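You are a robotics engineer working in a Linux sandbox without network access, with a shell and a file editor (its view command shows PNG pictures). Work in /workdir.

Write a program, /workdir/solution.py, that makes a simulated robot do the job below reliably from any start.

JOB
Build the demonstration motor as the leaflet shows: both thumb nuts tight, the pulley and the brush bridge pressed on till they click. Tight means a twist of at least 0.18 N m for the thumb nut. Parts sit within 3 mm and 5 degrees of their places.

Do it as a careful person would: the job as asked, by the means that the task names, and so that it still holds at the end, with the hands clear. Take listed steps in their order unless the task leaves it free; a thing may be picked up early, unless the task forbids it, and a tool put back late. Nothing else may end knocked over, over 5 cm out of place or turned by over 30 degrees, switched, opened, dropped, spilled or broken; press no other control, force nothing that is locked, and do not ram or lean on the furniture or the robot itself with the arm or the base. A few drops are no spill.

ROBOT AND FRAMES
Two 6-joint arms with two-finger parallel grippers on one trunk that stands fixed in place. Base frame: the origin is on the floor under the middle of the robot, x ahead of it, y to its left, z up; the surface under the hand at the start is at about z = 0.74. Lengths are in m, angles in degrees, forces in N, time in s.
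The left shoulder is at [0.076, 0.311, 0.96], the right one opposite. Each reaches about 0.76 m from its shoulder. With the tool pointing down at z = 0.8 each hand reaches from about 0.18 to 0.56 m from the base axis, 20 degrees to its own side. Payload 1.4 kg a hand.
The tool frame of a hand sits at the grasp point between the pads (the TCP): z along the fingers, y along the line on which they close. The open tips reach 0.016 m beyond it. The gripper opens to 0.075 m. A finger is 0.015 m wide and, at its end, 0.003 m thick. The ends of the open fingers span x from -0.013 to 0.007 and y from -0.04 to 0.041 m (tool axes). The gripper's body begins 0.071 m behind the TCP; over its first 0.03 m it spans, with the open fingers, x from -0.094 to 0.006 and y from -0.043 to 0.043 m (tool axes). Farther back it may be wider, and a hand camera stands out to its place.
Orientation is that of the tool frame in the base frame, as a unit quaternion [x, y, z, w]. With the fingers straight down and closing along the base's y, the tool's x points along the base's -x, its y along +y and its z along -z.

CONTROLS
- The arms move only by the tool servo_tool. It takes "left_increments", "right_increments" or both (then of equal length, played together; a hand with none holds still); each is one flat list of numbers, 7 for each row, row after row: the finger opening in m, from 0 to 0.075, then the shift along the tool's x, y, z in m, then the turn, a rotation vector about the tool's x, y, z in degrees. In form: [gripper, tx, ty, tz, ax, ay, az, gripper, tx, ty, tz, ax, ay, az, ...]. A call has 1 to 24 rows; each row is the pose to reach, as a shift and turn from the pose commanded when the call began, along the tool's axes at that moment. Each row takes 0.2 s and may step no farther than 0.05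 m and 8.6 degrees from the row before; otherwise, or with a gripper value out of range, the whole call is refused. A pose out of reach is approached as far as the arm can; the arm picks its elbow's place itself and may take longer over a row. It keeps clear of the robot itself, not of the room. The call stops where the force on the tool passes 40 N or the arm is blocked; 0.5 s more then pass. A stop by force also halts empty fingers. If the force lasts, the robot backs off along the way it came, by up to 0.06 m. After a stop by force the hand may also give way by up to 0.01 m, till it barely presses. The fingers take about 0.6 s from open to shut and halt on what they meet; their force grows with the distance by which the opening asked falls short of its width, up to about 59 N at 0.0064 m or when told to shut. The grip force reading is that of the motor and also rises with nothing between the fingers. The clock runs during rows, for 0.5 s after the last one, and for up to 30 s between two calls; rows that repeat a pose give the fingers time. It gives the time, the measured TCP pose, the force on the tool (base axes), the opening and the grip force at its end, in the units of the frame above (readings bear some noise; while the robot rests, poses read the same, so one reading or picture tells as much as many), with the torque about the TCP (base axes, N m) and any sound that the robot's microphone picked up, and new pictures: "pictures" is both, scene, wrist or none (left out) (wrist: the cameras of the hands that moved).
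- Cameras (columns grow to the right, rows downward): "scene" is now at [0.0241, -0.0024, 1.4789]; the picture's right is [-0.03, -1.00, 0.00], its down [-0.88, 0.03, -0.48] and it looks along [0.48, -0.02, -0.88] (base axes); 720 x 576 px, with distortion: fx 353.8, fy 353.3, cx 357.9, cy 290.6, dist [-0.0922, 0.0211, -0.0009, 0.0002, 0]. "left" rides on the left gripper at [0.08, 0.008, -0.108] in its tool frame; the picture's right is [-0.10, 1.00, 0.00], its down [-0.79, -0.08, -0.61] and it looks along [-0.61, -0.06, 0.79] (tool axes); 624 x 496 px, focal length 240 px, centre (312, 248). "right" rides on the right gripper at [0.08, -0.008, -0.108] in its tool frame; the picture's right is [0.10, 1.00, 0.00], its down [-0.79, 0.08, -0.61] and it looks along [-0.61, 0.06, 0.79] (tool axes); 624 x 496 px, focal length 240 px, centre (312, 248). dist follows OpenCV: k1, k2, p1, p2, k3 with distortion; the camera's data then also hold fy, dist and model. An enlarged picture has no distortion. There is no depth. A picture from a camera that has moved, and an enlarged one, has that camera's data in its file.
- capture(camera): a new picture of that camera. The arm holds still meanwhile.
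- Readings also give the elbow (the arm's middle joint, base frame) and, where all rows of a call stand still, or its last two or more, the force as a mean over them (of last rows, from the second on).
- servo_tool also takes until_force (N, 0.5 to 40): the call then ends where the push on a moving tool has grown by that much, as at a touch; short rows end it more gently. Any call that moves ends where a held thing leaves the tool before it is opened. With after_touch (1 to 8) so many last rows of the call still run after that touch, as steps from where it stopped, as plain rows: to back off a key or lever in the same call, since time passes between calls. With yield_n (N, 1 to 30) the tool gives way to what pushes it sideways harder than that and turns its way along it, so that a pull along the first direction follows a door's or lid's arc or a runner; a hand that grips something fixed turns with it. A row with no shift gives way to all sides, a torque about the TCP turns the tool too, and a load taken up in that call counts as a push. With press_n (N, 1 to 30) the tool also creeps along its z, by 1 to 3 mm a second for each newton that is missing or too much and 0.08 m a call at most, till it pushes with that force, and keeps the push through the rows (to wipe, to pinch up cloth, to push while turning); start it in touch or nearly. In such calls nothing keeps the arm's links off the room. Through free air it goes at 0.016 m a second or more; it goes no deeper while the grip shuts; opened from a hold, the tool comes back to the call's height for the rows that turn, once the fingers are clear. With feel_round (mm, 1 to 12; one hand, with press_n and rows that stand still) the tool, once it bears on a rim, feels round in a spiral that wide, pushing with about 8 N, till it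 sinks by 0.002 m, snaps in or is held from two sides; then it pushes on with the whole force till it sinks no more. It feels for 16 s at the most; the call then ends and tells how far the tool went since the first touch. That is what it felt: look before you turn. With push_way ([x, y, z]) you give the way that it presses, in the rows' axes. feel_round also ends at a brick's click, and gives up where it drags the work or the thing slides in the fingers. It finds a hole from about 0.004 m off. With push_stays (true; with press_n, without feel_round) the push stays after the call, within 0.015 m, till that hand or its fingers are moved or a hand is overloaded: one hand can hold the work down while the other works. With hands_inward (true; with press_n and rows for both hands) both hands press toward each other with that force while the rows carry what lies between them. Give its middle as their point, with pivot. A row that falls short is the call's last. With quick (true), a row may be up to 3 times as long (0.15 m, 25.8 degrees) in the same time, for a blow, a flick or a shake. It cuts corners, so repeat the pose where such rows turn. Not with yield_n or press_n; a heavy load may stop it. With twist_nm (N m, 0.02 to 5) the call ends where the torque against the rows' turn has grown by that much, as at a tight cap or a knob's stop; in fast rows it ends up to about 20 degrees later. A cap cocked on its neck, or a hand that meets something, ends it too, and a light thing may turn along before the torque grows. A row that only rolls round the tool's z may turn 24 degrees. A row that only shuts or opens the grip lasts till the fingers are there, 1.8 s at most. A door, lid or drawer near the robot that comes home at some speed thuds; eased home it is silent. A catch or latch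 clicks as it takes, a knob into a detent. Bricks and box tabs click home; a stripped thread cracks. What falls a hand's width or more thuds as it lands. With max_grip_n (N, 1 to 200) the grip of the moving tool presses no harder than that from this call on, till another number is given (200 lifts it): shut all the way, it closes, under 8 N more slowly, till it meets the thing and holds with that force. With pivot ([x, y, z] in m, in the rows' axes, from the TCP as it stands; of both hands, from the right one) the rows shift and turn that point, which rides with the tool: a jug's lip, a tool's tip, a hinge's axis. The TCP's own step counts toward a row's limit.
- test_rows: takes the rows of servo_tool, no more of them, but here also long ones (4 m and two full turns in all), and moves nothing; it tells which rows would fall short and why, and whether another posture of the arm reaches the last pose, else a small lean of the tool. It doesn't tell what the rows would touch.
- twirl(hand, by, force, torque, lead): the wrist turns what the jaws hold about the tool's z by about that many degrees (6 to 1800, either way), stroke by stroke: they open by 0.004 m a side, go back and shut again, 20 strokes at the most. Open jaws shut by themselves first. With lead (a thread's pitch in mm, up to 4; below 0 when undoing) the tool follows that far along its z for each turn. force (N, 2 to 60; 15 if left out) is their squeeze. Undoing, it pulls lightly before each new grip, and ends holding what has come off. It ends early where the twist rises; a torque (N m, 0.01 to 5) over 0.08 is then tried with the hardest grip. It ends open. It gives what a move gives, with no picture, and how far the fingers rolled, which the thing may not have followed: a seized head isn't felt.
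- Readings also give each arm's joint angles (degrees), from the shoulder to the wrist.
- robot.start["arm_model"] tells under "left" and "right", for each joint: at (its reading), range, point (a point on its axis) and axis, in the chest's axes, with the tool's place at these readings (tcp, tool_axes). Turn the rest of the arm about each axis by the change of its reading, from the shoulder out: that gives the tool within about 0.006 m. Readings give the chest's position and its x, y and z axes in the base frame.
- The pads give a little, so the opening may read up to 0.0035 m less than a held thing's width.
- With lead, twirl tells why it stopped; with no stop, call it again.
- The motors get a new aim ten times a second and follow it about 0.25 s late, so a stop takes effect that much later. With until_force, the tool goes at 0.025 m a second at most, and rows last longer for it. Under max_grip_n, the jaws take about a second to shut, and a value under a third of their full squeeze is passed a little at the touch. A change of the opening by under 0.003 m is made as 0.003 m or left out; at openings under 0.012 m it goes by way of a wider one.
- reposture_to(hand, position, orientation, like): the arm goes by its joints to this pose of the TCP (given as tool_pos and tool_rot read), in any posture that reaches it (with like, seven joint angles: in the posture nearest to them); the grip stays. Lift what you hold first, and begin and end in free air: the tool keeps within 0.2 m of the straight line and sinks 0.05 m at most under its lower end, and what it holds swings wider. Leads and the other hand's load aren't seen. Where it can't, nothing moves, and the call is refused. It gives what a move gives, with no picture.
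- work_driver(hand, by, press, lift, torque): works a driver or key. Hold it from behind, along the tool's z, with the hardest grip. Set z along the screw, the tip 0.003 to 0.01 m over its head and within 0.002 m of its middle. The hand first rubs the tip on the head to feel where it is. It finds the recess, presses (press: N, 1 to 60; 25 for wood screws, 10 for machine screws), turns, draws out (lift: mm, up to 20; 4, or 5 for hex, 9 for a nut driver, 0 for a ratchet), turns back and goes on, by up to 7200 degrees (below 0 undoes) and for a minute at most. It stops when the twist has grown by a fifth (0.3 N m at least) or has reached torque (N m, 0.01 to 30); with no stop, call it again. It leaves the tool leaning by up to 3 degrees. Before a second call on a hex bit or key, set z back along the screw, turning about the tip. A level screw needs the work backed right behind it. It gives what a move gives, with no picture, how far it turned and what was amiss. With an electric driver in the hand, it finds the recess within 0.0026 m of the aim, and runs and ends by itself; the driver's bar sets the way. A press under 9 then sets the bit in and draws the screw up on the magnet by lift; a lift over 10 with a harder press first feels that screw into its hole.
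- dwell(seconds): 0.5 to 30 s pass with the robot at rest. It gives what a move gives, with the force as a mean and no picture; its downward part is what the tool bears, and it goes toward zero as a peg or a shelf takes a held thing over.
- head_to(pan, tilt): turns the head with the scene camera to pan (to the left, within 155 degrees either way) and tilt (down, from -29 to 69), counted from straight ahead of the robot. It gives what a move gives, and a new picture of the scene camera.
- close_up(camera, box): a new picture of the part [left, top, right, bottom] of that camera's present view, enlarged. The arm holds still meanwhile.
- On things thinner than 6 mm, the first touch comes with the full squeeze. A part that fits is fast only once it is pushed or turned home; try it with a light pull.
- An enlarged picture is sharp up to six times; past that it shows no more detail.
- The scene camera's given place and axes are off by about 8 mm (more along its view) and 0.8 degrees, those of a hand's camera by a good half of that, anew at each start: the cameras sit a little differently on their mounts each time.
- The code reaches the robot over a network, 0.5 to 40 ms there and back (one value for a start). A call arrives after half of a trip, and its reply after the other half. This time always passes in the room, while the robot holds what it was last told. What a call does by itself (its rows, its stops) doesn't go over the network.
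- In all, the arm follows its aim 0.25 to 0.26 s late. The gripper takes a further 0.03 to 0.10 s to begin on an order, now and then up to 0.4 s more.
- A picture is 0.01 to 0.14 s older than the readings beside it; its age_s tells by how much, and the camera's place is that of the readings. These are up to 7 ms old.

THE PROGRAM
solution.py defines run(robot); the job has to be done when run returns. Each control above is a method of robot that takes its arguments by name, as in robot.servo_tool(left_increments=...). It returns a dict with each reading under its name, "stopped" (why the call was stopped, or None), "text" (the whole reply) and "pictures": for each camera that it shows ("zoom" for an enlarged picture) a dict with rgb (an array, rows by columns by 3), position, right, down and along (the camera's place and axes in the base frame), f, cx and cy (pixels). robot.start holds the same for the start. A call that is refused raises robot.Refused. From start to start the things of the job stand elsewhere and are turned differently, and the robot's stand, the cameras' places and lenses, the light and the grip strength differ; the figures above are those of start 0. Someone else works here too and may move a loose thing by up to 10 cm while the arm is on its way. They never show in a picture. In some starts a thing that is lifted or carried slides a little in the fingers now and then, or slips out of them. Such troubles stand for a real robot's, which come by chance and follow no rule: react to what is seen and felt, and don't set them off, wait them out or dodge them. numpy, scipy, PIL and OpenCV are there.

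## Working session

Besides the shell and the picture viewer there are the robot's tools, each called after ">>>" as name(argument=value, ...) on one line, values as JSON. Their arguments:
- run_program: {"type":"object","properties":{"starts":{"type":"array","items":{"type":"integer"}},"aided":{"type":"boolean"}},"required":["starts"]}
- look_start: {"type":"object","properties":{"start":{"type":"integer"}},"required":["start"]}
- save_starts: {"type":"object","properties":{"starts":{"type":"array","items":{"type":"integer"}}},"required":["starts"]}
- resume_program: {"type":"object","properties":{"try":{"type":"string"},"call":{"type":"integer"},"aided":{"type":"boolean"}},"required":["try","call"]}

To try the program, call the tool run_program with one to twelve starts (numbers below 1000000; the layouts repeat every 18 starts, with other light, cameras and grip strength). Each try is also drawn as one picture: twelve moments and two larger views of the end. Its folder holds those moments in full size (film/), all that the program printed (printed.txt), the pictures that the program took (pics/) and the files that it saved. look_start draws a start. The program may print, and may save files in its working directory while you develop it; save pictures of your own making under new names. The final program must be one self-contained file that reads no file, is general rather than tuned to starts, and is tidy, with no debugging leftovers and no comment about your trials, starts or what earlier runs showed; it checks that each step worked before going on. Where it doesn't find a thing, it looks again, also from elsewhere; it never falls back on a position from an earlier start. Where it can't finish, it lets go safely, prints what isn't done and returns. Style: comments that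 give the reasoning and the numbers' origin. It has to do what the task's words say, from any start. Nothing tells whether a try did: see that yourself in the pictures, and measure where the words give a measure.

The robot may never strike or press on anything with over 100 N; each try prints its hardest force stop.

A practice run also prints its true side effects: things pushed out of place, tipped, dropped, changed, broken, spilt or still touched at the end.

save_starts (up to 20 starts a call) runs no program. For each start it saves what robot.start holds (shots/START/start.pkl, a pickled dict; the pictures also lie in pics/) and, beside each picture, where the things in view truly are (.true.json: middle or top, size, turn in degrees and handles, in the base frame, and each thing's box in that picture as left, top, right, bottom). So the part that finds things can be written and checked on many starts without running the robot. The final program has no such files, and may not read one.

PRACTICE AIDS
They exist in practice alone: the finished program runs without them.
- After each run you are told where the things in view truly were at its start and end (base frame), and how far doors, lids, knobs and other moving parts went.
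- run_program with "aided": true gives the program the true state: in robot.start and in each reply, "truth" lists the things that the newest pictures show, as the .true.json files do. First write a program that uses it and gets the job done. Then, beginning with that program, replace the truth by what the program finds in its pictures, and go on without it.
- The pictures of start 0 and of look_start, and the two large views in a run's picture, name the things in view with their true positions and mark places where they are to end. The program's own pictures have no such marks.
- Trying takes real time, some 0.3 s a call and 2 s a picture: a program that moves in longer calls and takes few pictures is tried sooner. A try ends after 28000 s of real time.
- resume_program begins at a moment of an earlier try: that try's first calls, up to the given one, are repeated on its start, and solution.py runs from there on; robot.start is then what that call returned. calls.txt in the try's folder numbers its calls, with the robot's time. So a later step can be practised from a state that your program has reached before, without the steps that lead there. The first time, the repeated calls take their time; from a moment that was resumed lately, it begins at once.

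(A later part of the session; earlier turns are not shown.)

```bash
cd /workdir; cat src/j_base.py src/k_build.py exp/k.py exp/full.py
```

```text
# ---------------------------------------------------------------- bringing the base within reach

def working_poses():
    """For each step, the hand that does it and tool poses (in the base's frame) of which it needs one."""
    def tool(x, y, z, yaws, tilts=(-15, 0, 15), rolls=(0,)):
        return [pose(np.array([x, y, z]) * MM) @ rot('x', roll) @ rot('z', yaw) @ DOWN @ rot('y', tilt)
                for yaw in yaws for tilt in tilts for roll in rolls]
    steps = [('left', tool(x, 0, 135, (0, 180))) for _, x in ENDS]
    steps += [('left', tool(x, ROD_Y, 85, (yaw, yaw + 180), (0,))) for _, x in ENDS for yaw in (0, 60, 120)]
    steps += [('right', tool(POCKET_X, y, 135, (90, 270))) for y in (-POCKET_Y, POCKET_Y)]
    steps += [('right', tool(POCKET_X, 0, 110, (0, 180))), ('right', tool(PIN_X, 0, 165, (0, 180)))]
    steps += [('right', tool(130, 0, 58, (0,), (0, 15), (-30, 0, 30)) + tool(130, 0, 58, (180,), (-50,), (-30, 0, 30)))]
    return [(hand, np.array(poses)) for hand, poses in steps]


class Mover(Handler):
    """The base often stands beyond where a hand can work on it from above, so it is drawn nearer."""

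    def ease(self, B):
        """How handy each of these poses of the base is: the degrees left at the tightest step."""
        arms = {arm.hand: arm for arm in self.arms}
        return np.min([arms[hand].spare(B[:, None] @ poses).max(1) for hand, poses in working_poses()], axis=0)

    def base_goal(self):
        """The handiest pose to which the base can slide straight, and the parts that lie in that way."""
        world, now = self.world, self.world.base.T
        goals = np.array([now] + [pose((x, y, PLATE)) @ rot('z', yaw_of(now) + a) for x in np.arange(0.28, 0.45, 0.015)
                                  for y in np.arange(-0.12, 0.12, 0.015) for a in range(-40, 41, 10)])
        ease = self.ease(goals)
        merit = np.minimum(ease, 24) - np.array([30 * d + 0.1 * a for d, a in (gap(now, B) for B in goals)])
        merit[0] += 4                                   # a small gain isn't worth a move
        rim = np.array([(x, y, -15) for x in np.linspace(-125, 125, 26) for y in (-65, 65)]
                       + [(x, y, -15) for x in (-125, 125) for y in np.linspace(-65, 65, 14)]) * MM
        fixed = world.boards + [b for b in (world.leaflet,) if b]
        loose = [part for part in world.parts if part.T is not None and not part.seat]

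        def margin(B):
            P = apply(B, rim)
            return min([0.01] + [-depth_in(shape, apply(inv(T), P)).max() for shape, T in fixed])

        def in_the_way(part, way):
            P = np.vstack([apply(inv(B) @ part.T, part.kind.shape.corners) for B in way])
            return (np.abs(P[:, :2]) - BASE.high[:2]).max(1).min() < 0.012
        best, least = (merit[0], [now], [part for part in loose if in_the_way(part, [now])]), min(0.008, margin(now) - 0.001)
        for i in np.argsort(-merit):
            if merit[i] <= best[0]:
                break
            way = [blend(now, goals[i], t) for t in np.linspace(0, 1, 9)]
            if world.on_table(apply(goals[i], rim), -0.01).all() and all(margin(B) >= least for B in way[::-1]):
                blockers = [part for part in loose if in_the_way(part, way)]
                best = max(best, (merit[i] - 2.5 * len(set(blockers) - set(best[2])), way, blockers), key=lambda b: b[0])
        log('GOAL', six(now).round(), six(best[1][-1]).round(), 'ease %.0f -> %.0f' % (ease[0], self.ease(best[1][-1][None])[0]), [p.kind.name for p in best[2]])
        return best[1:]

    def base_grip(self, goal):
        """A hand and its pose in the base's frame, with a fingertip down in each pocket."""
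        now, options = self.world.base.T, []
        for arm, yaw, tilt in itertools.product(self.arms, (0, 180), range(-35, 31, 5)):
            G = pose((POCKET_X * MM, 0, 0.0035 + 0.006 * abs(math.sin(math.radians(tilt))))) @ rot('z', yaw) @ DOWN @ rot('y', tilt) @ pose((0, 0, -0.016))
            spare = min(arm.spare(shifted(now @ G, 0.07 * UP)), *(arm.spare(blend(now, goal, t) @ G) for t in (0, 0.5, 1)))
            if spare > 2:
                room = min(self.room(arm, shifted(B @ G, 0.012 * UP), 0.066, [self.world.base] * (B is goal), far=0.004) for B in (now, goal))
                options.append((min(spare, 20) - 0.4 * abs(tilt + 5) + 5000 * room, room, arm, G))
        options = [option for option in options if option[1] > 0.0005]
        if not options:
            raise Trouble('no hand can grip the base')
        return max(options, key=lambda option: option[0])[2:]

    def drag(self, goal):
        """Slides the base by its pockets' walls. It takes about 9 N, or 5 N with half its weight
        lifted, which so soft an arm gives only by aiming far ahead."""
        world, start = self.world, self.world.base.T
        arm, G = self.base_grip(goal)
        self.park(*(other for other in self.arms if other is not arm))
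        arm.grip(0.066)
        self.travel(arm, shifted(start @ G, 0.07 * UP))
        seen = self.base_seen(arm, start[:3, 3])
        arm.approach(seen @ G, UP, 0.035, 0.024, 0.015, 0.007, 0)
        if gap(arm.T, seen @ G)[0] > 0.005 or abs(arm.grip(0.0) - 0.0505) > 0.004:
            raise Trouble('the fingers missed the base\'s pockets')
        pads, across = apply(inv(start) @ arm.T, PADS), start[:3, 1] @ arm.T[:3, 1]
        G, force, span = inv(start) @ arm.T, 5.0, 0.09          # span: the lever of the friction under it

        def base():
            y = arm.T[:3, 1] * across
            turned = rot('z', math.degrees(math.atan2(-y[0], y[1])))
            return shifted(turned, (apply(arm.T, PADS) - apply(turned, pads)) * (1, 1, 0) + PLATE * UP)

        def twist(A, B):
            return np.r_[(B - A)[:2, 3], span * math.radians(wrap(yaw_of(B) - yaw_of(A)))]
        whole = twist(start, goal)
        for _ in range(30):
            now = base()
            left = np.linalg.norm(twist(now, goal))
            log('drag', (twist(now, goal) / MM).round(), force, six(inv(now @ G) @ arm.T).round(1), arm.force)
            if left < 0.007:
                break
            aim = blend(start, goal, min(1.0, (twist(start, now) @ whole / np.linalg.norm(whole) + 0.025) / np.linalg.norm(whole)))
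            step = twist(now, aim)
            way = unit(step)
            arm.move(aim @ G, 0.04, push=np.r_[force * way[:2], 6, 0, 0, force * span * way[2]])
            share = twist(now, base()) @ way / np.linalg.norm(step)
            force = round(min(11.0, max(1.0, force + np.clip(2 * (0.7 - share), -1.5, 1.0))), 1)
        arm.follow([arm.q] * 2)
        world.move_base(base())
        arm.grip(0.066)
        self.rise(arm, 0.07)
        self.park(arm)
        self.locate_base()

    def fetch_base(self):
        for _ in range(5):
            self.reserved, blockers = self.base_goal()
            if blockers:
                self.put_aside(blockers[0])
            elif len(self.reserved) > 1:
                self.drag(self.reserved[-1])
            else:
                break
        self.reserved = []

    def base_seen(self, arm, P):
        """The base's pose as this arm's camera tells it, from a picture round a point."""
        world, view = self.world, arm.look(P, 0.12)
        others = world.bodies([world.base]) + [(arm.shape(camera=False), arm.T)]
        others += [(arm.load.kind.shape, arm.T @ arm.grasp)] if arm.load else []
        found = Fit(None, -1)
        for reach in (0.004, 0.008, 0.016):
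            if found.support < 0.72:
                prior = world.base.T, (reach, reach, 0.002, 0.6, 0.6, 500 * reach)
                found = max(found, fit(BASE.shape, world.base.T, [view], others, reach, prior), key=lambda f: f.support)
        note('base', view, [(BASE.shape, found.T)] + others, '%.2f' % found.support, found.count, six(inv(world.base.T) @ found.T))
        if found.support < 0.55:
            raise Trouble('the base is not where it was')
        if gap(found.T, world.base.T)[0] > 0.003 or gap(found.T, world.base.T)[1] > 1.5:
            world.move_base(found.T)
        return found.T


# ---------------------------------------------------------------- building the motor

class Insertion:
    """Brings the part in a hand along its line into its seat. Each look measures the part and the
    base with the same camera, so the arm's own errors drop out."""

    def __init__(self, cell, arm, seat, grip):
        self.cell, self.arm, self.seat = cell, arm, seat
        base = cell.world.base.T
        self.place = inv(base) @ grip.T @ inv(grip.hold.G)      # the seat, turned as suits this grip
        self.aim(base)

    def aim(self, base):
        self.G, self.out = base @ self.place @ inv(self.arm.grasp), base[:3, :3] @ self.seat.out
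        self.nose = apply(inv(self.G) @ base, self.seat.T[:3, 3])       # what enters first, in the tool's frame

    def look(self):
        self.cell.inspect(self.arm)
        self.aim(self.cell.base_seen(self.arm, apply(self.cell.world.base.T, self.seat.T[:3, 3])))

    def left(self):
        return (apply(self.arm.T, self.nose) - apply(self.G, self.nose)) @ self.out

    def at(self, left):
        return shifted(self.G, left * self.out)

    def state(self):
        return np.r_[(apply(self.arm.T, self.nose) - apply(self.G, self.nose)) @ self.cell.world.base.T[:3, :3] / MM, np.degrees(rotvec(self.arm.T @ inv(self.G))) @ self.cell.world.base.T[:3, :3]].round(1)

    def line_up(self):
        """From clear of everything to 3 mm before the first touch."""
        arm, entry = self.arm, self.seat.entry
        self.look()
        if not (arm.reaches(self.G, -1) and arm.reaches(self.at(self.left()), -1)):
            raise Trouble('the %s lies badly in the fingers' % self.seat.kind.name)
        arm.move(self.at(self.left() - 0.004), learn=True)
        if self.left() > entry + 0.04:                  # magnets and bridge pass close by the armature
            self.trim(0.001)
        arm.approach(self.G, self.out, *np.arange(self.left() - 0.008, entry + 0.02, -0.016), entry + 0.014, entry + 0.009)
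        self.look()
        arm.approach(self.G, self.out, entry + 0.005)
        self.trim(0.0007)
        log('lined', self.state())

    def trim(self, within):
        for _ in range(3):
            beside, change = self.arm.steer(self.G, self.nose, self.out)
            if beside < within and np.abs(change).max() < 0.6:
                break
            self.arm.follow([self.arm.q + 0.8 * change])

    def feed(self, depth, tries=12):
        """Goes on till no more than depth (m) is left, pushing with about 4 N at most. Where the
        part sticks, the hand leans it toward its line and wiggles it. Returns whether it got there."""
        arm, stuck = self.arm, 0
        for _ in range(45):
            before = self.left()
            if before < depth:
                return True
            if stuck:
                if stuck == 3:
                    self.look()
                beside, change = arm.steer(self.G, self.nose, self.out, 0.002)
                if stuck > tries or beside > 0.006:
                    break
                arm.wiggle(change, self.nose, self.out, min(0.3 + 0.1 * stuck, 1.0), min(0.08 + 0.02 * stuck, 0.2))
                stuck = 0 if before - self.left() > 0.0012 else stuck + 1
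            else:
                step = min(0.012 if before < self.seat.entry - 0.014 else 0.005, before + 0.003)
                arm.move(self.at(before - step), 0.03)
                stuck = int(before - self.left() < 0.45 * step)
            log('  feed', stuck, self.state(), arm.force)
        return self.left() < depth

    def back_off(self):
        for pull in (0, 0, 2, 4, 6):
            if self.left() < self.seat.clear - 0.006:
                self.arm.move(self.at(self.seat.clear), 0.04, push=pull * self.out)
        self.arm.follow([self.arm.q])


class Builder(Mover):
    def mount(self, seat):
        """Takes a part to its seat, by way of other grips if need be, and fastens it there."""
        world = self.world
        for _ in range(9):
            parts = [part for part in world.parts if part.kind is seat.kind and not part.seat]
            if all(part.T is None for part in parts):
                self.sweep(parts[0])
            parts = [part for part in parts if part.T is not None]
            t = time.process_time()
            plans = [plan for plan in (self.plan(part, seat, False) for part in parts) if plan and plan[0] < 3.3]
            for part in sorted(parts, key=lambda part: -part.T[2, 2]):
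                plans = plans or [plan for plan in [self.plan(part, seat)] if plan]
            part = min(plans, key=lambda plan: plan[0])[1][0][0].part if plans else parts[0]
            neighbour = self.in_the_way(part, 0.002 if plans else 0.05, leaning=bool(plans))
            if neighbour:
                self.put_aside(neighbour)
                continue
            if not plans:
                self.fetch_base()
                raise Trouble('no grip brings the %s to its place' % seat.kind.name)
            cost, moves = min(plans, key=lambda plan: plan[0])
            log('PLAN', seat.name, '%.1f' % cost, [(a.arm.hand[0], g.hold.lean, round(g.hold.width / MM), round(g.cost, 1), round(h.cost, 1)) for a, g, b, h in moves], 'cpu %.1f' % (time.process_time() - t))
            here, take, _, leave = moves[0]
            if len(moves) > 1:
                self.shift(moves[0])
            elif self.pick(here.arm, part, take):
                return self.insert(here.arm, seat, leave)
        raise Trouble('the %s can\'t be brought to its place' % seat.kind.name)

    def in_the_way(self, part, within, leaning):
        """The loose part nearest to this one, or only one that leans on it."""
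        others = [(clearance(part.body, other.body, 0.06), other) for other in self.world.parts
                  if other is not part and other.T is not None and not other.seat
                  and not (leaning and (lies_flat(other.kind, other.T, 10) or other.kind is ARMATURE or not lies_flat(part.kind, part.T, 10)))]
        room, other = min(others, key=lambda pair: pair[0], default=(1, None))
        return other if room < within else None

    def insert(self, arm, seat, grip):
        part, job = arm.load, Insertion(self, arm, seat, grip)
        self.travel(arm, job.at(seat.clear))
        for _ in range(5):
            job.line_up()
            if self.fasten(job, grip):
                part.seat = seat
                self.world.move_base(self.world.base.T)
                return self.confirm(arm, part)
            log('BACK OFF')
            job.back_off()
        raise Trouble('the %s won\'t go in' % seat.name)

    def fasten(self, job, grip):
        """Takes a part home from just before its seat and lets go of it; False if it is still held."""
        kind, arm = job.seat.kind, job.arm
        if kind is NUT:
            return self.screw_on(job, grip)
        if kind in (PULLEY, BRIDGE):
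            if not self.press_home(job):
                return False
        elif not job.feed(0.0012):
            return False
        else:
            arm.move(job.at(-0.003), bear=0)
            log('  home', job.state(), arm.force)
        self.release(arm, grip.opening)
        return True

    def press_home(self, job):
        arm = job.arm
        arm.clicked = False
        if not job.feed(job.seat.entry - 0.005):
            return False
        mark(self, 'press_' + job.seat.kind.name)
        job.feed(0.001, 3)
        for force in range(2, 35, 2):
            arm.move(job.at(job.left() - 0.002), push=-force * job.out)
            log('  press', force, job.state(), arm.force, arm.clicked)
            if arm.clicked or job.left() < -0.004:
                break
        arm.follow([arm.q] * 3)
        job.look()
        log('  pressed', job.state())
        return True

    def screw_on(self, job, grip):
        arm, part = job.arm, job.arm.load
        if not job.feed(job.seat.entry - 0.0008, 6):
            return False
        mark(self, 'nut_%d' % SEATS.index(job.seat))
        job.feed(job.seat.entry - 0.004, 2)
        for k in range(3):
            arm.take(self.robot.twirl(hand=arm.hand, by=(360, 1800, 1800)[k], lead=1.0, torque=0.3))
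            arm.command, arm.strained, arm.opening = arm.q.copy(), np.zeros(6), arm.width
            log('  twirl', job.state(), arm.q.round(), arm.width, arm.reply['stopped'])
            keep(arm.look(apply(job.G, job.nose), 0.04), 'twirl%d_%d' % (SEATS.index(job.seat), k))
            if arm.reply['stopped']:
                break
        arm.load, part.held = None, False
        arm.grip(grip.opening)
        self.rise(arm)
        return True

    def confirm(self, arm, part):
        """Measures with the hand's camera how a part sits on the base."""
        kind, seat, world = part.kind, part.seat, self.world
        base = self.base_seen(arm, part.middle)
        T, view = base @ seat.T, arm.look(part.middle, kind.radius + 0.015)
        others = world.bodies([part]) + [(arm.shape(camera=False), arm.T)]
        found = max((fit(kind.shape, shifted(T, base[:3, :3] @ seat.out * d), [view], others, 0.003) for d in (0, 0.004)), key=lambda f: f.support)
        note('seated', view, [(kind.shape, found.T)] + others, kind.name, '%.2f' % found.support, six(inv(base) @ found.T @ inv(seat.T) @ pose(seat.T[:3, 3])) - np.r_[seat.T[:3, 3] / MM, 0, 0, 0])

    # ---- the whole job

    def prepare(self):
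        self.first_look()
        for arm in self.arms:
            self.calibrate(arm, 4)
            self.park(arm)

    def let_go(self):
        """Sets down whatever is held, and draws the empty hands up."""
        for arm in self.arms:
            if arm.load and arm.width < arm.hold.width - 0.006:
                arm.load.T, arm.load.held, arm.load = None, False, None
            if arm.load:
                arm.load.T = arm.T @ arm.grasp
                arm.move(shifted(arm.T, self.way_off(arm.load)))
                self.put_back(arm)
            elif arm.T[2, 3] < 0.9:
                arm.follow([arm.q])
                if arm.opening == 0:
                    arm.grip(min(OPEN, arm.width + 0.012))
                self.rise(arm, 0.06)

    def persist(self, step, *args):
        """Does a step; after a trouble it frees the hands, looks afresh and tries again."""
        for attempt in range(7):
            try:
                if attempt:
                    self.let_go()
                    if step != self.prepare:
                        self.look_again()
                return step(*args)
            except (Trouble, self.robot.Refused) as trouble:
                last = trouble
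                print('Trying again:', trouble)
                log('TROUBLE', trouble)
        raise Trouble(last)

    def build(self):
        self.persist(self.prepare)
        mark(self, 'cal')
        self.persist(self.fetch_base)
        mark(self, 'base')
        for seat in SEATS:
            self.persist(self.mount, seat)
            mark(self, str(SEATS.index(seat)))
        self.park()
import time, pickle, os, traceback
np.set_printoptions(precision=2, suppress=True, linewidth=200)
LOG=open('log.txt','w'); T0=time.time(); WALL=1700
def log(*a): print(*a,file=LOG,flush=True)
def six(T): return np.r_[T[:3,3]*1000,np.degrees(rotvec(T))].round(1)
def keep(v,tag,extra=None):
    cv2.imwrite(tag+'.png',v.rgb[:,:,::-1]); pickle.dump(dict(f=v.f,cx=v.c[0]+.5,cy=v.c[1]+.5,position=v.T[:3,3],right=v.T[:3,0],down=v.T[:3,1],along=v.T[:3,2],r=extra),open(tag+'.pkl','wb'))
def down(p,yaw=0,tilt=0): return pose(p)@rot('z',yaw)@DOWN@rot('y',tilt)
NOTE=[0]
def note(tag,view,things,*a):
    NOTE[0]+=1; name='n%03d_%s'%(NOTE[0],tag); log(name,*a); keep(view,name,dict(things=[T for _,T in things],white=view.white,name=a[0]))
    im=np.ascontiguousarray((255*(view.rgb[:,:,::-1]/255.)**0.7).astype(np.uint8))
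    for sh,T in things[:1]:
        if T is not None:
            for u in in_sight(sh,T,view,things[1:])[1]: cv2.circle(im,tuple(int(x) for x in u*16),14,(0,255,0),-1,cv2.LINE_AA,4)
    cv2.imwrite(name+'.jpg',im)
class Halt(BaseException): pass
class Counted:
    def __init__(s,robot): s.r=robot; s.start=robot.start; s.n=0; s.Refused=robot.Refused; s.t=0
    def __getattr__(s,k):
        def f(**a):
            if time.time()-T0>WALL or os.path.exists('/workdir/STOP'): raise Halt()
            s.n+=1; r=getattr(s.r,k)(**a); s.t=r.get('time_s',s.t)
            x=[l for l in r.get('text','').split('\n') if l.strip() and 'joints allow' not in l and not l.startswith(('left_','right_','chest','head','time'))]
            if x and k not in('close_up','capture','head_to'): log('  SAYS',s.n,k,x)
            return r
        return f
def mark(c,tag):
    w=c.world; S=dict(levelled=c.levelled,white=c.white,scene=c.scene,table=w.table,boards=[(b.high,T) for b,T in w.boards],cradle=w.cradle and w.cradle[1],leaflet=w.leaflet and (w.leaflet[0].__dict__,w.leaflet[1]),base=w.base.T,
      parts=[(p.T,p.seat and SEATS.index(p.seat)) for p in w.parts],arms=[dict(errors=a.errors,opening=a.opening,bias=a.bias,command=a.command,strained=a.strained,white=a.white,grasp=a.grasp) for a in c.arms],
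      loads=[a.load and (w.parts.index(a.load),a.hold.__dict__) for a in c.arms],q=[a.q for a in c.arms])
    pickle.dump(S,open(f'cp_{tag}.pkl','wb')); log('CHECKPOINT',tag,'call',c.robot.n,'sim %.0f wall %.0f cpu %.0f'%(c.robot.t,time.time()-T0,time.process_time()))
def restore(c,path):
    S=pickle.load(open(path,'rb')); w=c.world; c.levelled,c.white,c.scene,w.table,w.base.T=S['levelled'],S['white'],S['scene'],S['table'],S['base']
    for h,T in S['boards']: b=Shape(10); b.box(-h[0]/MM,h[0]/MM,-h[1]/MM,h[1]/MM,0,6); w.boards.append((b.done(),T))
    if S['cradle'] is not None: w.cradle=CRADLE,S['cradle']
    if S['leaflet']: b=Shape(); b.__dict__=S['leaflet'][0]; w.leaflet=b,S['leaflet'][1]
    for p,(T,i) in zip(w.parts,S['parts']): p.T=T; p.seat=None if i is None else SEATS[i]
    for a,d in zip(c.arms,S['arms']): a.__dict__.update(d)
    for a,l in zip(c.arms,S.get('loads',())):
        if l: a.load=w.parts[l[0]]; a.load.held=True; a.hold=Hold(**l[1])
    return S
def guarded(f):
    try: f()
    except Halt: log('HALTED'); print('watchdog')
    except Trouble as e: log('GAVE UP',e); print('gave up',e)
    except Exception: log(traceback.format_exc()); print('CRASH')
def run(robot):
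    c=Builder(Counted(robot)); guarded(c.build)
```

```bash
cd /workdir; ls runs | tail -30; ls runs/015_start0 | head -30; head -c 1500 runs/015_start0/calls.txt; nproc; free -g
```

```text
005_start6
005_start7
005_start8
005_start9
006_start13
007_start13
007_start14
007_start15
007_start16
007_start17
008_start0
008_start1
009_start0
009_start1
010_start0
010_start4
011_start2
012_start0
012_start4
013_start0
013_start1
014_start0
014_start14
014_start5
015_start0
015_start12
015_start13
015_start4
015_start5
015_start9
calls.txt
cp_0.pkl
cp_1.pkl
cp_2.pkl
cp_3.pkl
cp_4.pkl
cp_5.pkl
cp_6.pkl
cp_7.pkl
cp_8.pkl
cp_9.pkl
cp_base.pkl
cp_cal.pkl
cp_nut_5.pkl
cp_nut_6.pkl
cp_press_bridge.pkl
cp_press_pulley.pkl
film
film.png
log.txt
n001_base.jpg
n001_base.pkl
n001_base.png
n002_sight.jpg
n002_sight.pkl
n002_sight.png
n003_held.jpg
n003_held.pkl
n003_held.png
n004_held.jpg
1 2.2 s servo_tool
2 5.3 s servo_tool
3 6.4 s head_to
4 6.5 s close_up
5 6.5 s close_up
6 7.3 s close_up
7 7.4 s close_up
8 7.5 s close_up
9 8.2 s close_up
10 8.7 s close_up
11 8.9 s close_up
12 9.1 s close_up
13 9.3 s close_up
14 10.0 s close_up
15 10.7 s close_up
16 11.1 s close_up
17 11.2 s close_up
18 11.7 s close_up
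19 12.2 s close_up
20 17.1 s servo_tool
21 17.2 s close_up
22 17.5 s close_up
23 23.0 s servo_tool
24 23.0 s close_up
25 23.1 s close_up
26 28.9 s servo_tool
27 31.9 s servo_tool
28 31.9 s close_up
29 32.0 s close_up
30 35.4 s servo_tool
31 35.5 s close_up
32 41.0 s servo_tool
33 43.8 s servo_tool
34 47.9 s servo_tool
35 47.9 s close_up
36 48.0 s close_up
37 53.6 s servo_tool
38 54.6 s servo_tool
39 54.6 s close_up
40 54.7 s close_up
41 58.4 s servo_tool
42 58.4 s close_up
43 58.6 s close_up
44 62.3 s servo_tool
45 62.3 s close_up
46 67.9 s servo_tool
47 69.2 s servo_tool
48 73.6 s servo_tool
49 73.6 s close_up
50 75.3 s servo_tool
51 76.4 s servo_tool
52 77.5 s servo_tool
53 78.7 s servo_tool
54 79.8 s servo_tool
55 81.3 s servo_tool
56 82.6 s servo_tool
57 84.0 s servo_tool
58 85.3 s servo_tool
59 86.6 s servo_tool
60 88.2 s servo_tool
61 89.5 s servo_tool
62 90.7 s servo_tool
63 91.8 s servo_tool
64 93.0 s servo_tool
65 94.1 s servo_tool
66 95.0 s servo_tool
67 97.0 s servo_tool
68 101.5 s servo_tool
69 101.5 s close_up
70 102.8 s servo_tool
71 105.9 s servo_tool
72 105.9 s close_up
73 107.4 s servo_tool
74 108.5 s servo_tool
75 109.6 s servo_tool
76 110.82
               total        used        free      shared  buff/cache   available
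Mem:               3           0           3           0           0           3
Swap:              0           0           0
```

```bash
cd /workdir; ./lg 015_start0 . 260 | cut -c1-170
```

```text
CHECKPOINT cal call 46 sim 68 wall 101 cpu 11
GOAL [408. -39. 758. -0. 0. 25.] [340. 45. 758. -0. -0. -5.] ease -90 -> 20 []
n001_base 0.88 562 [ 0.9 0.4 -0.5 0.3 0.1 0.2]
base 0.89 [ 1.1 -1.1 -0.1 -0. 0. 0.2]
GOAL [344. 42. 758. 0. 0. -4.] [344. 42. 758. 0. 0. -4.] ease 19 -> 19 []
CHECKPOINT base call 69 sim 102 wall 144 cpu 12
PLAN post at the commutator end 1.0 [('l', 0, 52, (0.0), (0.0))] cpu 0.1
n002_sight post 0.92 [ 0.2 0.6 -0.3] [-2.8 -0.4 -2.7]
pick left post lean 0 w 51.5/52.0 [ 0.4 0.3 0.3 0.1 -0. 0.1]
lift [ 0.2 0.8 -2. ] [-0.07 0.74 0.54 -0.38 -0.25 -0.13]
n003_held post 0.86 [-0.2 -0.1 -0.9 -0. -0.1 0. ]
n004_held post 0.86 [-0.1 -0. 0.2 0. -0. -0. ]
n005_base 0.82 340 [-1.9 -2.1 0. -0.3 0.5 -0.5]
n006_held post 0.86 [ 0. 0. -0. -0. -0. -0.]
n007_base 0.80 309 [-1.7 -2.2 0.1 -0.5 0.2 -0.5]
lined [-0.3 0.9 77.5 -0.1 0.4 0.1]
 feed 0 [-0.1 -0.7 73.7 -0.2 -0. -0. ] [0.6 0.2 0.6]
 feed 0 [ 1.6 0.7 70.6 -0. -0. -0. ] [0. 0.1 0.5]
 feed 0 [ 0.2 -0.3 65.8 0.1 -0. -0.4] [-0.3 0.1 0. ]
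 feed 0 [ 0.8 -0. 63. -0. -0. 0.1] [ 0.9 -1.3 4.6]
 feed 1 [ 0.9 0.3 63. -0.1 0.1 -0.1] [ 1.5 -2.1 4.1]
 feed 2 [ 0.8 0.3 62.9 -0.2 -0.1 -0.2] [1.1 0.4 5.3]
 feed 3 [ 0.4 -0.3 63. -0.3 -0.1 -0.1] [1. 0.4 6. ]
n008_held post 0.84 [ 0. 0. -0.1 -0. -0. 0. ]
n009_base 0.81 311 [-1.9 -2.2 -0.4 -0.3 0.4 -0.4]
 feed 4 [ 0.7 0.3 63.3 -0.4 -0.2 0. ] [ 1.5 -0.5 5.6]
 feed 5 [ 0. 0. 63.3 -0.4 -0.3 0. ] [-0.4 -0.1 4.2]
 feed 6 [ 0.4 0.2 63.3 -0.4 -0.2 -0.2] [ 1.7 -0.5 4.4]
 feed 0 [ 0.3 2.3 57.4 0. -0.2 0.2] [-0.6 0.2 -0.2]
 feed 0 [-0.1 0.3 46. 0.1 0.1 0. ] [0.7 1. 1. ]
 feed 0 [ 0.4 0.1 33.4 -0.1 -0.2 -0.1] [ 0.3 -0.5 -0.6]
 feed 0 [-0.2 0. 21. 0. 0.1 -0.1] [ 0.3 1. -0.1]
 feed 0 [-0.2 -0.4 7.7 -0.1 -0. -0.1] [ 1.5 -0.3 0.5]
 feed 0 [-0.2 -0.6 0.1 -0.2 -0.2 -0.1] [ 0.3 -0.2 4.8]
 home [ 0.8 0.1 -0.3 -0.1 -0.2 0.2] [-1.8 0.9 1.7]
n010_base 0.83 508 [-1.9 -2.6 0.6 -0.1 0.3 -0.4]
n011_seated post 0.91 [ 0.1 0.5 -0.8 -0.2 0. 0.1]
CHECKPOINT 0 call 113 sim 154 wall 223 cpu 13
PLAN post at the pulley end 1.3 [('l', -15, 52, (0.1), (0.2))] cpu 0.0
n012_sight post 0.94 [0.1 0.5 0.1] [-1.8 2.2 -4.1]
pick left post lean -15 w 51.5/52.0 [-0.3 -0.2 1.5 0.3 -0.1 0.3]
lift [-1. 0.5 -1.4] [-0.21 0.74 1.21 -0.71 -0.37 -0.05]
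n013_held post 0.85 [-0.2 -0.1 -0.2 -0.2 0. -0.5]
n014_held post 0.81 [-0.2 -0. 0.2 0.1 0.5 0. ]
n015_base 0.84 363 [ 0.2 3.7 -0.7 0.2 0.4 0. ]
n016_held post 0.82 [ 0.1 0. -0. -0.1 0.6 -0.1]
n017_base 0.86 348 [ 0.9 1.5 -1.1 0.2 0.1 0.3]
lined [ 0. -0.1 76.1 -0. 0.3 -0. ]
 feed 0 [-0.1 -1.2 72.8 0. 0. -0.1] [-0.8 0.3 -0.5]
 feed 0 [ 1.5 -0.4 69.5 -0. -0.1 0.1] [-0.6 -0.2 0.4]
 feed 0 [ 0.4 0. 65.3 -0. 0. 0.1] [-0.3 0.2 0. ]
 feed 0 [-0. -1.3 61.9 -0. 0. 0.1] [-0.2 -0.5 -0.2]
 feed 0 [ 1.2 -0. 58.1 -0.1 -0.2 -0.1] [-0.3 -0.7 0.7]
 feed 0 [-0.1 -1.8 48.2 -0.2 -0.3 0. ] [-0.1 -1. 0.5]
 feed 0 [ 1.2 -0.2 37.9 -0.2 -0.3 0. ] [ 1.4 -1.1 -0.5]
 feed 0 [-0.2 -2. 27.7 -0.1 -0.3 -0.2] [-0.6 0.4 0.7]
 feed 0 [ 1. -0.8 17.2 0. -0.1 -0. ] [-0.1 -0.2 -0.2]
 feed 0 [ 0.8 -1.3 7.2 -0.1 -0.2 -0.1] [-0.1 0.4 0.3]
 feed 0 [ 0.8 -1.3 -0.4 -0.1 -0.2 -0.1] [ 0.6 -0.2 1.2]
 home [ 0.9 -1. -0.6 -0.1 -0.1 -0.1] [-1.3 0.7 2. ]
n018_base 0.89 284 [ 0.7 -0.1 -0.2 0.1 0.3 0.2]
n019_seated post 0.88 [ 1.4 0.5 -0.6 -0. -0.2 -0. ]
CHECKPOINT 1 call 148 sim 194 wall 283 cpu 14
PLAN armature 1.5 [('r', -105, 44, (0.3), (0.2))] cpu 0.1
n020_sight armature 0.90 [-0.7 -0. -0. ] [-1.8 0.2 -1.8]
pick right armature lean -105 w 43.7/44.4 [-0. 0.3 0.6 -0. -0.2 0. ]
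lift [-0.6 0.6 -6.7] [-0.04 1.12 0.74 0.32 -0.12 -0.13]
n021_held armature 0.85 [-0.5 0. -1.3 -0. 0.1 0.2]
n022_held armature 0.87 [-0.1 0.1 0.2 -0. -0.1 -0. ]
n023_base 0.81 340 [ 2. -0.3 1.2 0. -0.4 0.4]
n024_held armature 0.83 [-0. 0. -0. 0.2 -0. -0.1]
n025_base 0.76 348 [ 3.5 -1.2 1.6 -0.1 -0.1 -0.1]
lined [ 0. -0.5 11.3 -0.2 0.1 -0.1]
 feed 0 [ 1.4 0.7 8.9 0.2 -0. -0.1] [-0.8 0. -4.2]
 feed 0 [ 0.9 1.5 6.1 0.2 -0.3 0.4] [ 0.5 -0.3 -5.4]
 feed 0 [ 0.2 1.2 2.6 0. -0.2 0.4] [-0.5 0.2 -5.7]
 feed 1 [ 0.9 0.6 0.4 -0.1 -0. 0.1] [-0.4 -1.2 -3.9]
 home [ 0.8 0.2 -1.1 0.3 0.3 0.1] [1. 1.2 2.9]
n026_base 0.86 363 [ 0. -0.5 1.1 0.3 0.3 0.4]
n027_seated armature 0.86 [ 0.8 0.7 -0.5 -5.8 0.3 -0.3]
CHECKPOINT 2 call 180 sim 234 wall 331 cpu 15
PLAN bar at the commutator end 1.3 [('l', 0, 52, (0.0), (0.0))] cpu 0.1
n028_sight bar 0.91 [ 0.7 -0.2 -0.2] [-2.3 0.2 -2.6]
pick left bar lean 0 w 51.5/52.0 [ 1.1 0.8 -1.8 -0.1 -0. -0. ]
 SAYS 189 servo_tool ['stopped in row 6 (left hand): the held thing left the tool; the commanded pose is now the measured one']
STOPPED left stopped in row 6 (left hand): the held thing left the tool; the commanded pose is now the measured one
TROUBLE the left arm was stopped: stopped in row 6 (left hand): the held thing left the tool; the commanded pose is now the measured one
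base 0.87 [-1.9 0.1 -0.2 0. -0.1 0.4]
spot bar 0.87
PLAN bar at the commutator end 1.3 [('l', 0, 52, (0.0), (0.0))] cpu 0.0
n029_sight bar 0.91 [ 1.2 -0.8 0. ] [-2.3 0.3 -2.3]
pick left bar lean 0 w 51.5/52.0 [-0.2 0.2 -2.7 -0.1 0.2 0.1]
lift [-0.9 -0.2 -1.1] [ 0.19 0.9 0.76 -0.53 0.19 -0.18]
n030_held bar 0.85 [ 0. -0.1 -0.2 0.6 0.1 -0. ]
n031_held bar 0.86 [ 0. -0. -0.1 0.1 0.2 0.1]
n032_base 0.78 320 [-1.7 -2.3 -0.1 -0.1 0.4 -0.5]
n033_held bar 0.87 [ 0. -0.1 -0. 0.8 0. 0.4]
n034_base 0.79 274 [-1.1 -1.7 -0.1 -0. 0.3 -0.2]
lined [-0.1 0.4 23.8 -0. 0.1 -0.1]
 feed 0 [ 1.3 -0.9 20. -0.2 -0.1 -0.3] [-0.5 0.9 0. ]
 feed 1 [ 1.5 -0.9 19.5 -0.2 -0.2 -0.3] [ 0.5 -0.6 4.3]
 feed 0 [-0. 0.1 13.7 0.2 -0.1 0.5] [ 0.2 -0.1 0.6]
 feed 0 [ 0.1 -0.3 9.9 -0. -0.2 0.3] [0.5 0.2 1.5]
 feed 0 [-0.4 -0.4 6.1 -0. -0.1 0.2] [-0.3 -0.3 0.2]
 feed 0 [0.7 0.4 2.1 0.1 0. 0.1] [ 0.3 -0.1 0.4]
 feed 1 [ 0.1 -0.4 0.8 -0. -0.1 -0.2] [-0.6 0.2 5.3]
 home [ 0.7 0.2 0.7 -0. 0. 0.1] [ 0.6 -0.3 4.2]
n035_base 0.78 458 [-2.2 -2.3 0.6 -0.1 0.3 -0.5]
n036_seated bar 0.89 [ 0.4 0.4 0.8 -0.9 0.2 -0. ]
CHECKPOINT 3 call 230 sim 297 wall 419 cpu 18
PLAN bar at the pulley end 1.8 [('l', -15, 52, (0.1), (0.2))] cpu 0.0
n037_sight bar 0.95 [0.5 0.2 0. ] [-3.5 3. -4.9]
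pick left bar lean -15 w 51.1/52.0 [-1.7 0.5 -2.6 -0.1 -0.3 -0. ]
lift [-0.2 0. -0.6] [-0.12 1.31 0.35 -0.14 -0.24 0.03]
n038_held bar 0.94 [-0.9 -0.1 0.1 0.6 -0.4 0.9]
n039_held bar 0.88 [ 0.1 -0. -0.1 0.1 0.5 0.2]
n040_base 0.84 204 [ 0.6 3.2 -0.4 -0. 0.2 0.1]
n041_held bar 0.90 [ 0. 0. -0.1 0.2 -0.1 0.1]
n042_base 0.84 202 [ 0.7 1. -1.1 0.1 0.1 0.2]
lined [ 0.1 0.1 24.3 -0.1 0.1 0.1]
 feed 0 [-0.5 -0.8 19.5 -0.2 0.1 -0.1] [ 0.1 0.7 -0.1]
 feed 1 [-0.9 -0.9 18.2 -0.2 0.1 -0.1] [-0.4 -0.6 4.1]
 feed 0 [ 1.7 -0.4 12.1 0.2 -0.3 -0.1] [-1.1 1.8 0.4]
 feed 0 [ 0.8 0.1 7.1 -0.2 -0.1 0.1] [-0.5 0.2 0.2]
 feed 0 [ 0.1 -0.8 2.2 0.1 -0.1 -0.3] [ 1.3 0.4 -0.2]
 feed 0 [ 0.5 0.1 -0.3 -0.1 0. 0.2] [-0.6 -0.1 2.9]
 home [ 0. -1.2 -0.1 -0.1 0. -0.2] [0.7 0.6 3.5]
n043_base 0.85 168 [-0.1 -0. -0.1 0.1 0.3 0.1]
n044_seated bar 0.93 [ 0. 0.4 0.1 -0.4 -0.2 0.5]
CHECKPOINT 4 call 260 sim 331 wall 473 cpu 19
PLAN thumb nut at the commutator end 1.0 [('l', 0, 26, (0.0), (0.0))] cpu 0.1
n045_sight nut 0.83 [0.2 0.7 0. ] [-5.1 1.9 -2.8]
pick left nut lean 0 w 24.2/25.6 [-1.6 -0.1 -2.3 0.2 -0.2 0. ]
lift [-0.2 0.6 -1. ] [-0.22 1.16 0.4 -0.29 0.15 -0.09]
n046_held nut 0.65 [-1.4 -0.2 1.6 -0.5 -0. 0.1]
n047_held nut 0.69 [ 0.3 0.1 -0.4 0. 0.4 0.1]
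n048_base 0.81 300 [ 0.8 -2.7 0.9 -0.5 0.3 -0.1]
n049_held nut 0.67 [-0.1 -0. 0.2 -0.1 -0.3 0. ]
n050_base 0.81 275 [ 1.9 -1.6 1. -0.5 -0. 0.2]
lined [-0.6 0.2 11.7 0.4 0.2 0.1]
 feed 0 [-0.5 0.5 6.5 0. 0.2 -0. ] [ 1.2 -0.2 -0.3]
CHECKPOINT nut_5 call 282 sim 358 wall 515 cpu 21
 feed 1 [-0.5 0. 6. 0. 0.1 -0.1] [-0.2 0.2 5.7]
 feed 2 [-0.3 0.2 6. 0. -0.1 0.3] [-0.5 1.6 3.6]
 feed 3 [ 0.2 0.7 5.9 0.2 -0.2 0.1] [-1.2 1.2 4.3]
n051_held nut 0.68 [ 0.1 0. -0.1 -0.2 0. 0.1]
n052_base 0.82 283 [ 2.1 -1.9 0.7 -0.3 -0.2 0.1]
 SAYS 288 twirl ['fingers rolled: 40.0', 'strokes: 1', 'stopped: the grip shut on nothing']
 twirl [ 0.1 -4.3 4.2 0.8 -0.1 140.2] [-41. 22. 108. 51. 88. -73.] 0.0 the grip shut on nothing
n053_base 0.84 402 [ 0.7 -2.6 -0.4 -0. 0. -0. ]
n054_seated nut 0.21 [-3.3 -3.3 4.5 -2.5 1. -0.1]
CHECKPOINT 5 call 293 sim 388 wall 562 cpu 22
PLAN thumb nut at the pulley end 1.0 [('l', 0, 26, (0.0), (0.1))] cpu 0.1
n055_sight nut 0.84 [-3.2 1.4 0. ] [-0.9 0.8 -1.3]
pick left nut lean 0 w 24.6/25.6 [-0.4 -0.2 0.6 -0.1 -0. 0.2]
lift [ 0.2 -0.7 -0.7] [-0.11 0.99 0.45 -0.28 -0.36 -0.08]
n056_held nut 0.67 [-2.3 -0.3 1.9 0.2 -0.2 0.1]
n057_held nut 0.68 [-0.1 -0. 0.1 -0.1 -0. 0.1]
n058_base 0.76 319 [ 0.2 0.2 0.1 -0.5 0.7 -0. ]
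n059_held nut 0.66 [ 0.2 0. -0.1 -0.1 0.1 0.1]
n060_base 0.76 305 [ 1. 0.5 -0.1 -0.3 0.6 -0. ]
lined [-0.2 0.5 11.1 -0.3 0.1 0.1]
 feed 0 [-0.2 -0.1 5.7 0.1 0. -0.1] [-0.4 0.8 1.2]
CHECKPOINT nut_6 call 314 sim 415 wall 595 cpu 24
 feed 1 [-0. -0.1 5.2 0.1 0. -0.1] [ 0. -0.8 4.8]
 feed 2 [ 0.4 0.8 5.1 0.1 -0.3 0.4] [-1.5 -0.1 2.8]
 feed 3 [ 0.3 -0. 5.4 0.1 -0.3 -0.1] [-0.4 0.8 3.9]
n061_held nut 0.66 [ 0.1 0. -0.2 0.5 0. 0.2]
n062_base 0.78 303 [ 1.1 0.1 -0.1 -0.4 0.7 0. ]
 SAYS 320 twirl ['fingers rolled: 140.0', 'strokes: 2', 'stopped: the grip shut on nothing']
 twirl [ 1.1 -6.7 4.2 0.6 0.2 39.7] [-38. 53. 58. 70. 88. 30.] 0.0 the grip shut on nothing
n063_base 0.79 281 [ 0.8 0.4 -0.1 -0.5 0.3 0. ]
n064_seated nut 0.32 [ 0.2 0.9 5.4 -12.4 -1.4 2.7]
CHECKPOINT 6 call 325 sim 453 wall 657 cpu 24
PLAN pulley 5.2 [('r', -45, 34, (0.4), (0.5)), ('r', -90, 34, (0.0), (1.5))] cpu 1.5
RESYNC right [-0.8 1. -1.9 0.5 0.1 -0.8] [-3.3 -1.4 0.4]
n065_sight pulley 0.88 [ 0. 0.8 -0. ] [-2. 0. -1.3]
pick right pulley lean -45 w 32.8/34.0 [-2.7 1.2 -1.7 -0.1 -0.6 -0.3]
lift [-0.8 -1.2 -1.1] [-0.1 0.83 0.94 -1.15 0.38 -0.34]
n066_held pulley 0.80 [-0. -0. 0.9 -0.2 -0.4 0. ]
n067_held pulley 0.77 [-0. -0. 0. -0. 0. 0.]
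down [-5.8 2.7 -0.6 -0.2 0.2 0.7]
PLAN pulley 2.5 [('r', -90, 34, (0.0), (1.5))] cpu 0.9
n068_sight pulley 0.62 [-0.3 0.5 0.8] [-1.2 -0.8 0.3]
pick right pulley lean -90 w 32.0/34.0 [-0.1 -0.6 0.4 0.1 0.2 -0.1]
lift [-1.1 0.4 -0.9] [-0.09 0.62 1.09 -1.06 -0.38 0.17]
n069_held pulley 0.86 [ 0.3 -0.1 -0. -0.7 0.3 -0.3]
n070_held pulley 0.83 [ 0.4 0. 2.9 -0.5 -1.8 0.1]
n071_base 0.78 81 [ 0.1 0.2 1.3 -0.4 -0. 0.5]
n072_held pulley 0.82 [ 0. 0. 0. -0.6 0. 0. ]
n073_base 0.82 106 [-0.6 0.4 1.9 -0.2 -0.2 0.4]
lined [17.9 0.1 -0.3 0.1 0.2 0. ]
 feed 0 [15.2 0.3 0.8 -0. -0. -0.4] [ 3.2 0.8 -0.4]
 feed 1 [14.8 0.4 1.3 0.5 -0.7 -0.2] [3.1 0.3 0. ]
 feed 2 [14.9 0.7 0.2 0.1 -1.1 -0.3] [ 0.5 -1.3 -0.7]
 feed 3 [15. 0.2 0. 0.1 -1.2 -0.2] [ 2.1 0.4 -1.1]
n074_held pulley 0.82 [-0. -0. 0. -0.3 0. -0.1]
n075_base 0.87 112 [ 1. 0.1 1.3 -0. 0.4 0.5]
 feed 0 [12.4 -0.3 0.5 -0. -1.7 -0.4] [ 0.8 0.9 -1. ]
 feed 1 [12.1 -0. 0.2 -0. -1.5 -0.3] [-0.2 -0.1 -1.4]
 feed 0 [10.3 1.1 -0.7 -0. -0.9 0.1] [ 0.2 -1.2 -0.5]
 feed 0 [ 5.1 0.2 -0.2 -0. 0. -0.2] [-0.2 0.3 0.1]
CHECKPOINT press_pulley call 376 sim 533 wall 778 cpu 29
 feed 0 [ 0.8 0.2 0.3 0.1 -0. -0.1] [ 2. 0.5 -0.5]
 press 2 [-2.6 0.1 0.1 0.1 -0. 0. ] [3.8 0.2 0.5] False
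 press 4 [-4.9 0.1 0.5 0.1 0.1 -0.2] [ 6.3 -0.4 -0.1] False
n076_held pulley 0.60 [-1.3 0.1 1.2 -0.3 -1.1 0. ]
n077_base 0.84 114 [0.7 0.4 1.4 0. 0.3 0.4]
 pressed [-1.2 0.9 -1.3 0.4 -1.1 -0.7]
n078_base 0.81 145 [ 0.8 -1.5 1. -0.3 -0.8 0.3]
n079_seated pulley 0.72 [ 0.5 -0.3 -1.9 -1. 1.1 -0.2]
CHECKPOINT 7 call 387 sim 542 wall 804 cpu 30
PLAN red magnet 1.3 [('r', -15, 50, (0.1), (0.3))] cpu 0.1
n080_sight red magnet 0.94 [ 0. 0.5 -0.6] [-0.3 -2.1 -1.6]
pick right red magnet lean -15 w 49.5/50.0 [ 0.6 -0.4 0.9 -0.2 0.3 -0.1]
lift [ 0.8 -0.7 -4.7] [ 0.17 1.12 1.2 -0.84 0.26 0.22]
n081_held red magnet 0.88 [-0.3 -0. -0.4 -0.1 0.2 -0.2]
n082_held red magnet 0.89 [ 0.4 -0.1 -0.3 0.2 -0.5 0.4]
n083_base 0.92 340 [ 2. -0.4 0.8 0.4 0.4 0.6]
n084_held red magnet 0.83 [-0.2 -0. 0. -0. 0.8 -0.3]
n085_base 0.89 283 [ 2. -0.2 1.4 0.2 0.5 0.5]
lined [-0.3 -0.4 15.6 -0.2 -0.1 0.3]
 feed 1 [ 2. 0.7 14. 0.3 -0.4 0. ] [ 0.4 0.6 -2.5]
 feed 0 [ 0.1 1.1 11.1 0.4 0. -0.5] [-1.9 0.2 -2.6]
 feed 1 [ 0.6 0.3 9.9 0.2 -0.3 -0.1] [ 0.7 0.4 -1.7]
 feed 0 [ 0.3 -0.7 6.1 -0.1 -0.1 0.4] [-0.5 0.3 -2.3]
 feed 0 [ 0.3 0.1 2.6 0. -0.2 0.1] [-0.5 -0.2 -2.4]
 feed 0 [ 0.3 0. -0.1 0. -0.1 -0. ] [-0.4 0.2 0.1]
 home [-0.3 0.1 -0.3 -0.1 -0. -0. ] [0. 0.2 1.6]
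n086_base 0.88 290 [ 1.8 -0.2 1.2 0.2 0.4 0.6]
n087_seated red magnet 0.92 [ 0.5 1.7 0.1 1.5 -0.3 -0.4]
CHECKPOINT 8 call 424 sim 582 wall 859 cpu 31
PLAN blue magnet 2.3 [('r', -15, 50, (0.1), (1.2))] cpu 0.2
n088_sight blue magnet 0.99 [-0.3 0.7 0.3] [-2.6 -1.6 -1.4]
pick right blue magnet lean -15 w 49.5/50.0 [-0.2 -0.1 -0.2 -0. -0. 0. ]
lift [ 0.1 -0.5 -3.9] [ 0.08 0.77 1.37 -0.77 -0.23 0.23]
n089_held blue magnet 0.95 [ 1. -0. -0.9 -0.3 -0.2 -0.2]
n090_held blue magnet 0.93 [ 0.1 0. -0.2 -0. -0. -0.1]
n091_base 0.86 145 [3.2 0.6 1.2 0.5 0.4 0.6]
n092_held blue magnet 0.66 [-2.2 0.2 0.6 -0.6 -5.1 -0.1]
n093_base 0.73 86 [-0.1 0.5 1.5 0. 0.1 0.3]
lined [ 0.4 1.7 13.3 0.5 -0. -0. ]
 feed 0 [ 0.7 0.6 10.9 0.3 -0. -0. ] [0.2 0.5 1. ]
 feed 1 [ 0.2 0.9 10.8 0.2 -0.1 -0.1] [0.4 0.7 3. ]
 feed 2 [ 0.4 0.9 10.8 0.2 -0.2 -0.1] [-0.8 -2.1 -0.9]
 feed 3 [ 0.6 0.7 10.9 0.1 -0.3 -0.1] [1. 0.7 1.6]
n094_held blue magnet 0.63 [ 4.6 -0.1 -1.7 0.4 9.6 0.9]
n095_base 0.91 84 [ 0.4 -0.6 0.9 0.5 0.4 0.1]
BACK OFF
n096_held blue magnet 0.91 [-2.3 -0.2 1. 0.1 -4.5 -0.8]
n097_base 0.89 103 [ 1.6 -0.7 1.4 0.5 0.3 -0.2]
n098_held blue magnet 0.67 [ 0.2 0.1 0.1 -0. 1.8 -0.1]
n099_base 0.92 81 [-0.3 -0.2 1. 0.6 0.3 0. ]
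lined [ 0.4 -1.2 13.2 -0.4 0. -0.2]
 feed 0 [ 0.6 -1.4 10. -0.4 -0.1 -0.2] [-0.4 -0.4 -2.9]
 feed 1 [ 0.6 -1.5 9.8 -0.4 -0.1 -0.2] [-1. -1.1 -0.8]
 feed 0 [-0.3 -0.8 3.7 -0.1 0.1 0.1] [ 1.9 2.9 -3.4]
 feed 0 [-0.1 -1.4 1.4 -0.3 0.1 -0. ] [-0.4 -0.5 -2.5]
 feed 1 [-0. -1.2 0.1 -0.2 0.2 -0.2] [-0.7 -1.6 -1.1]
 home [-1.4 -0.5 0. -0.2 0.2 0.1] [ 0. -0.8 2.1]
```

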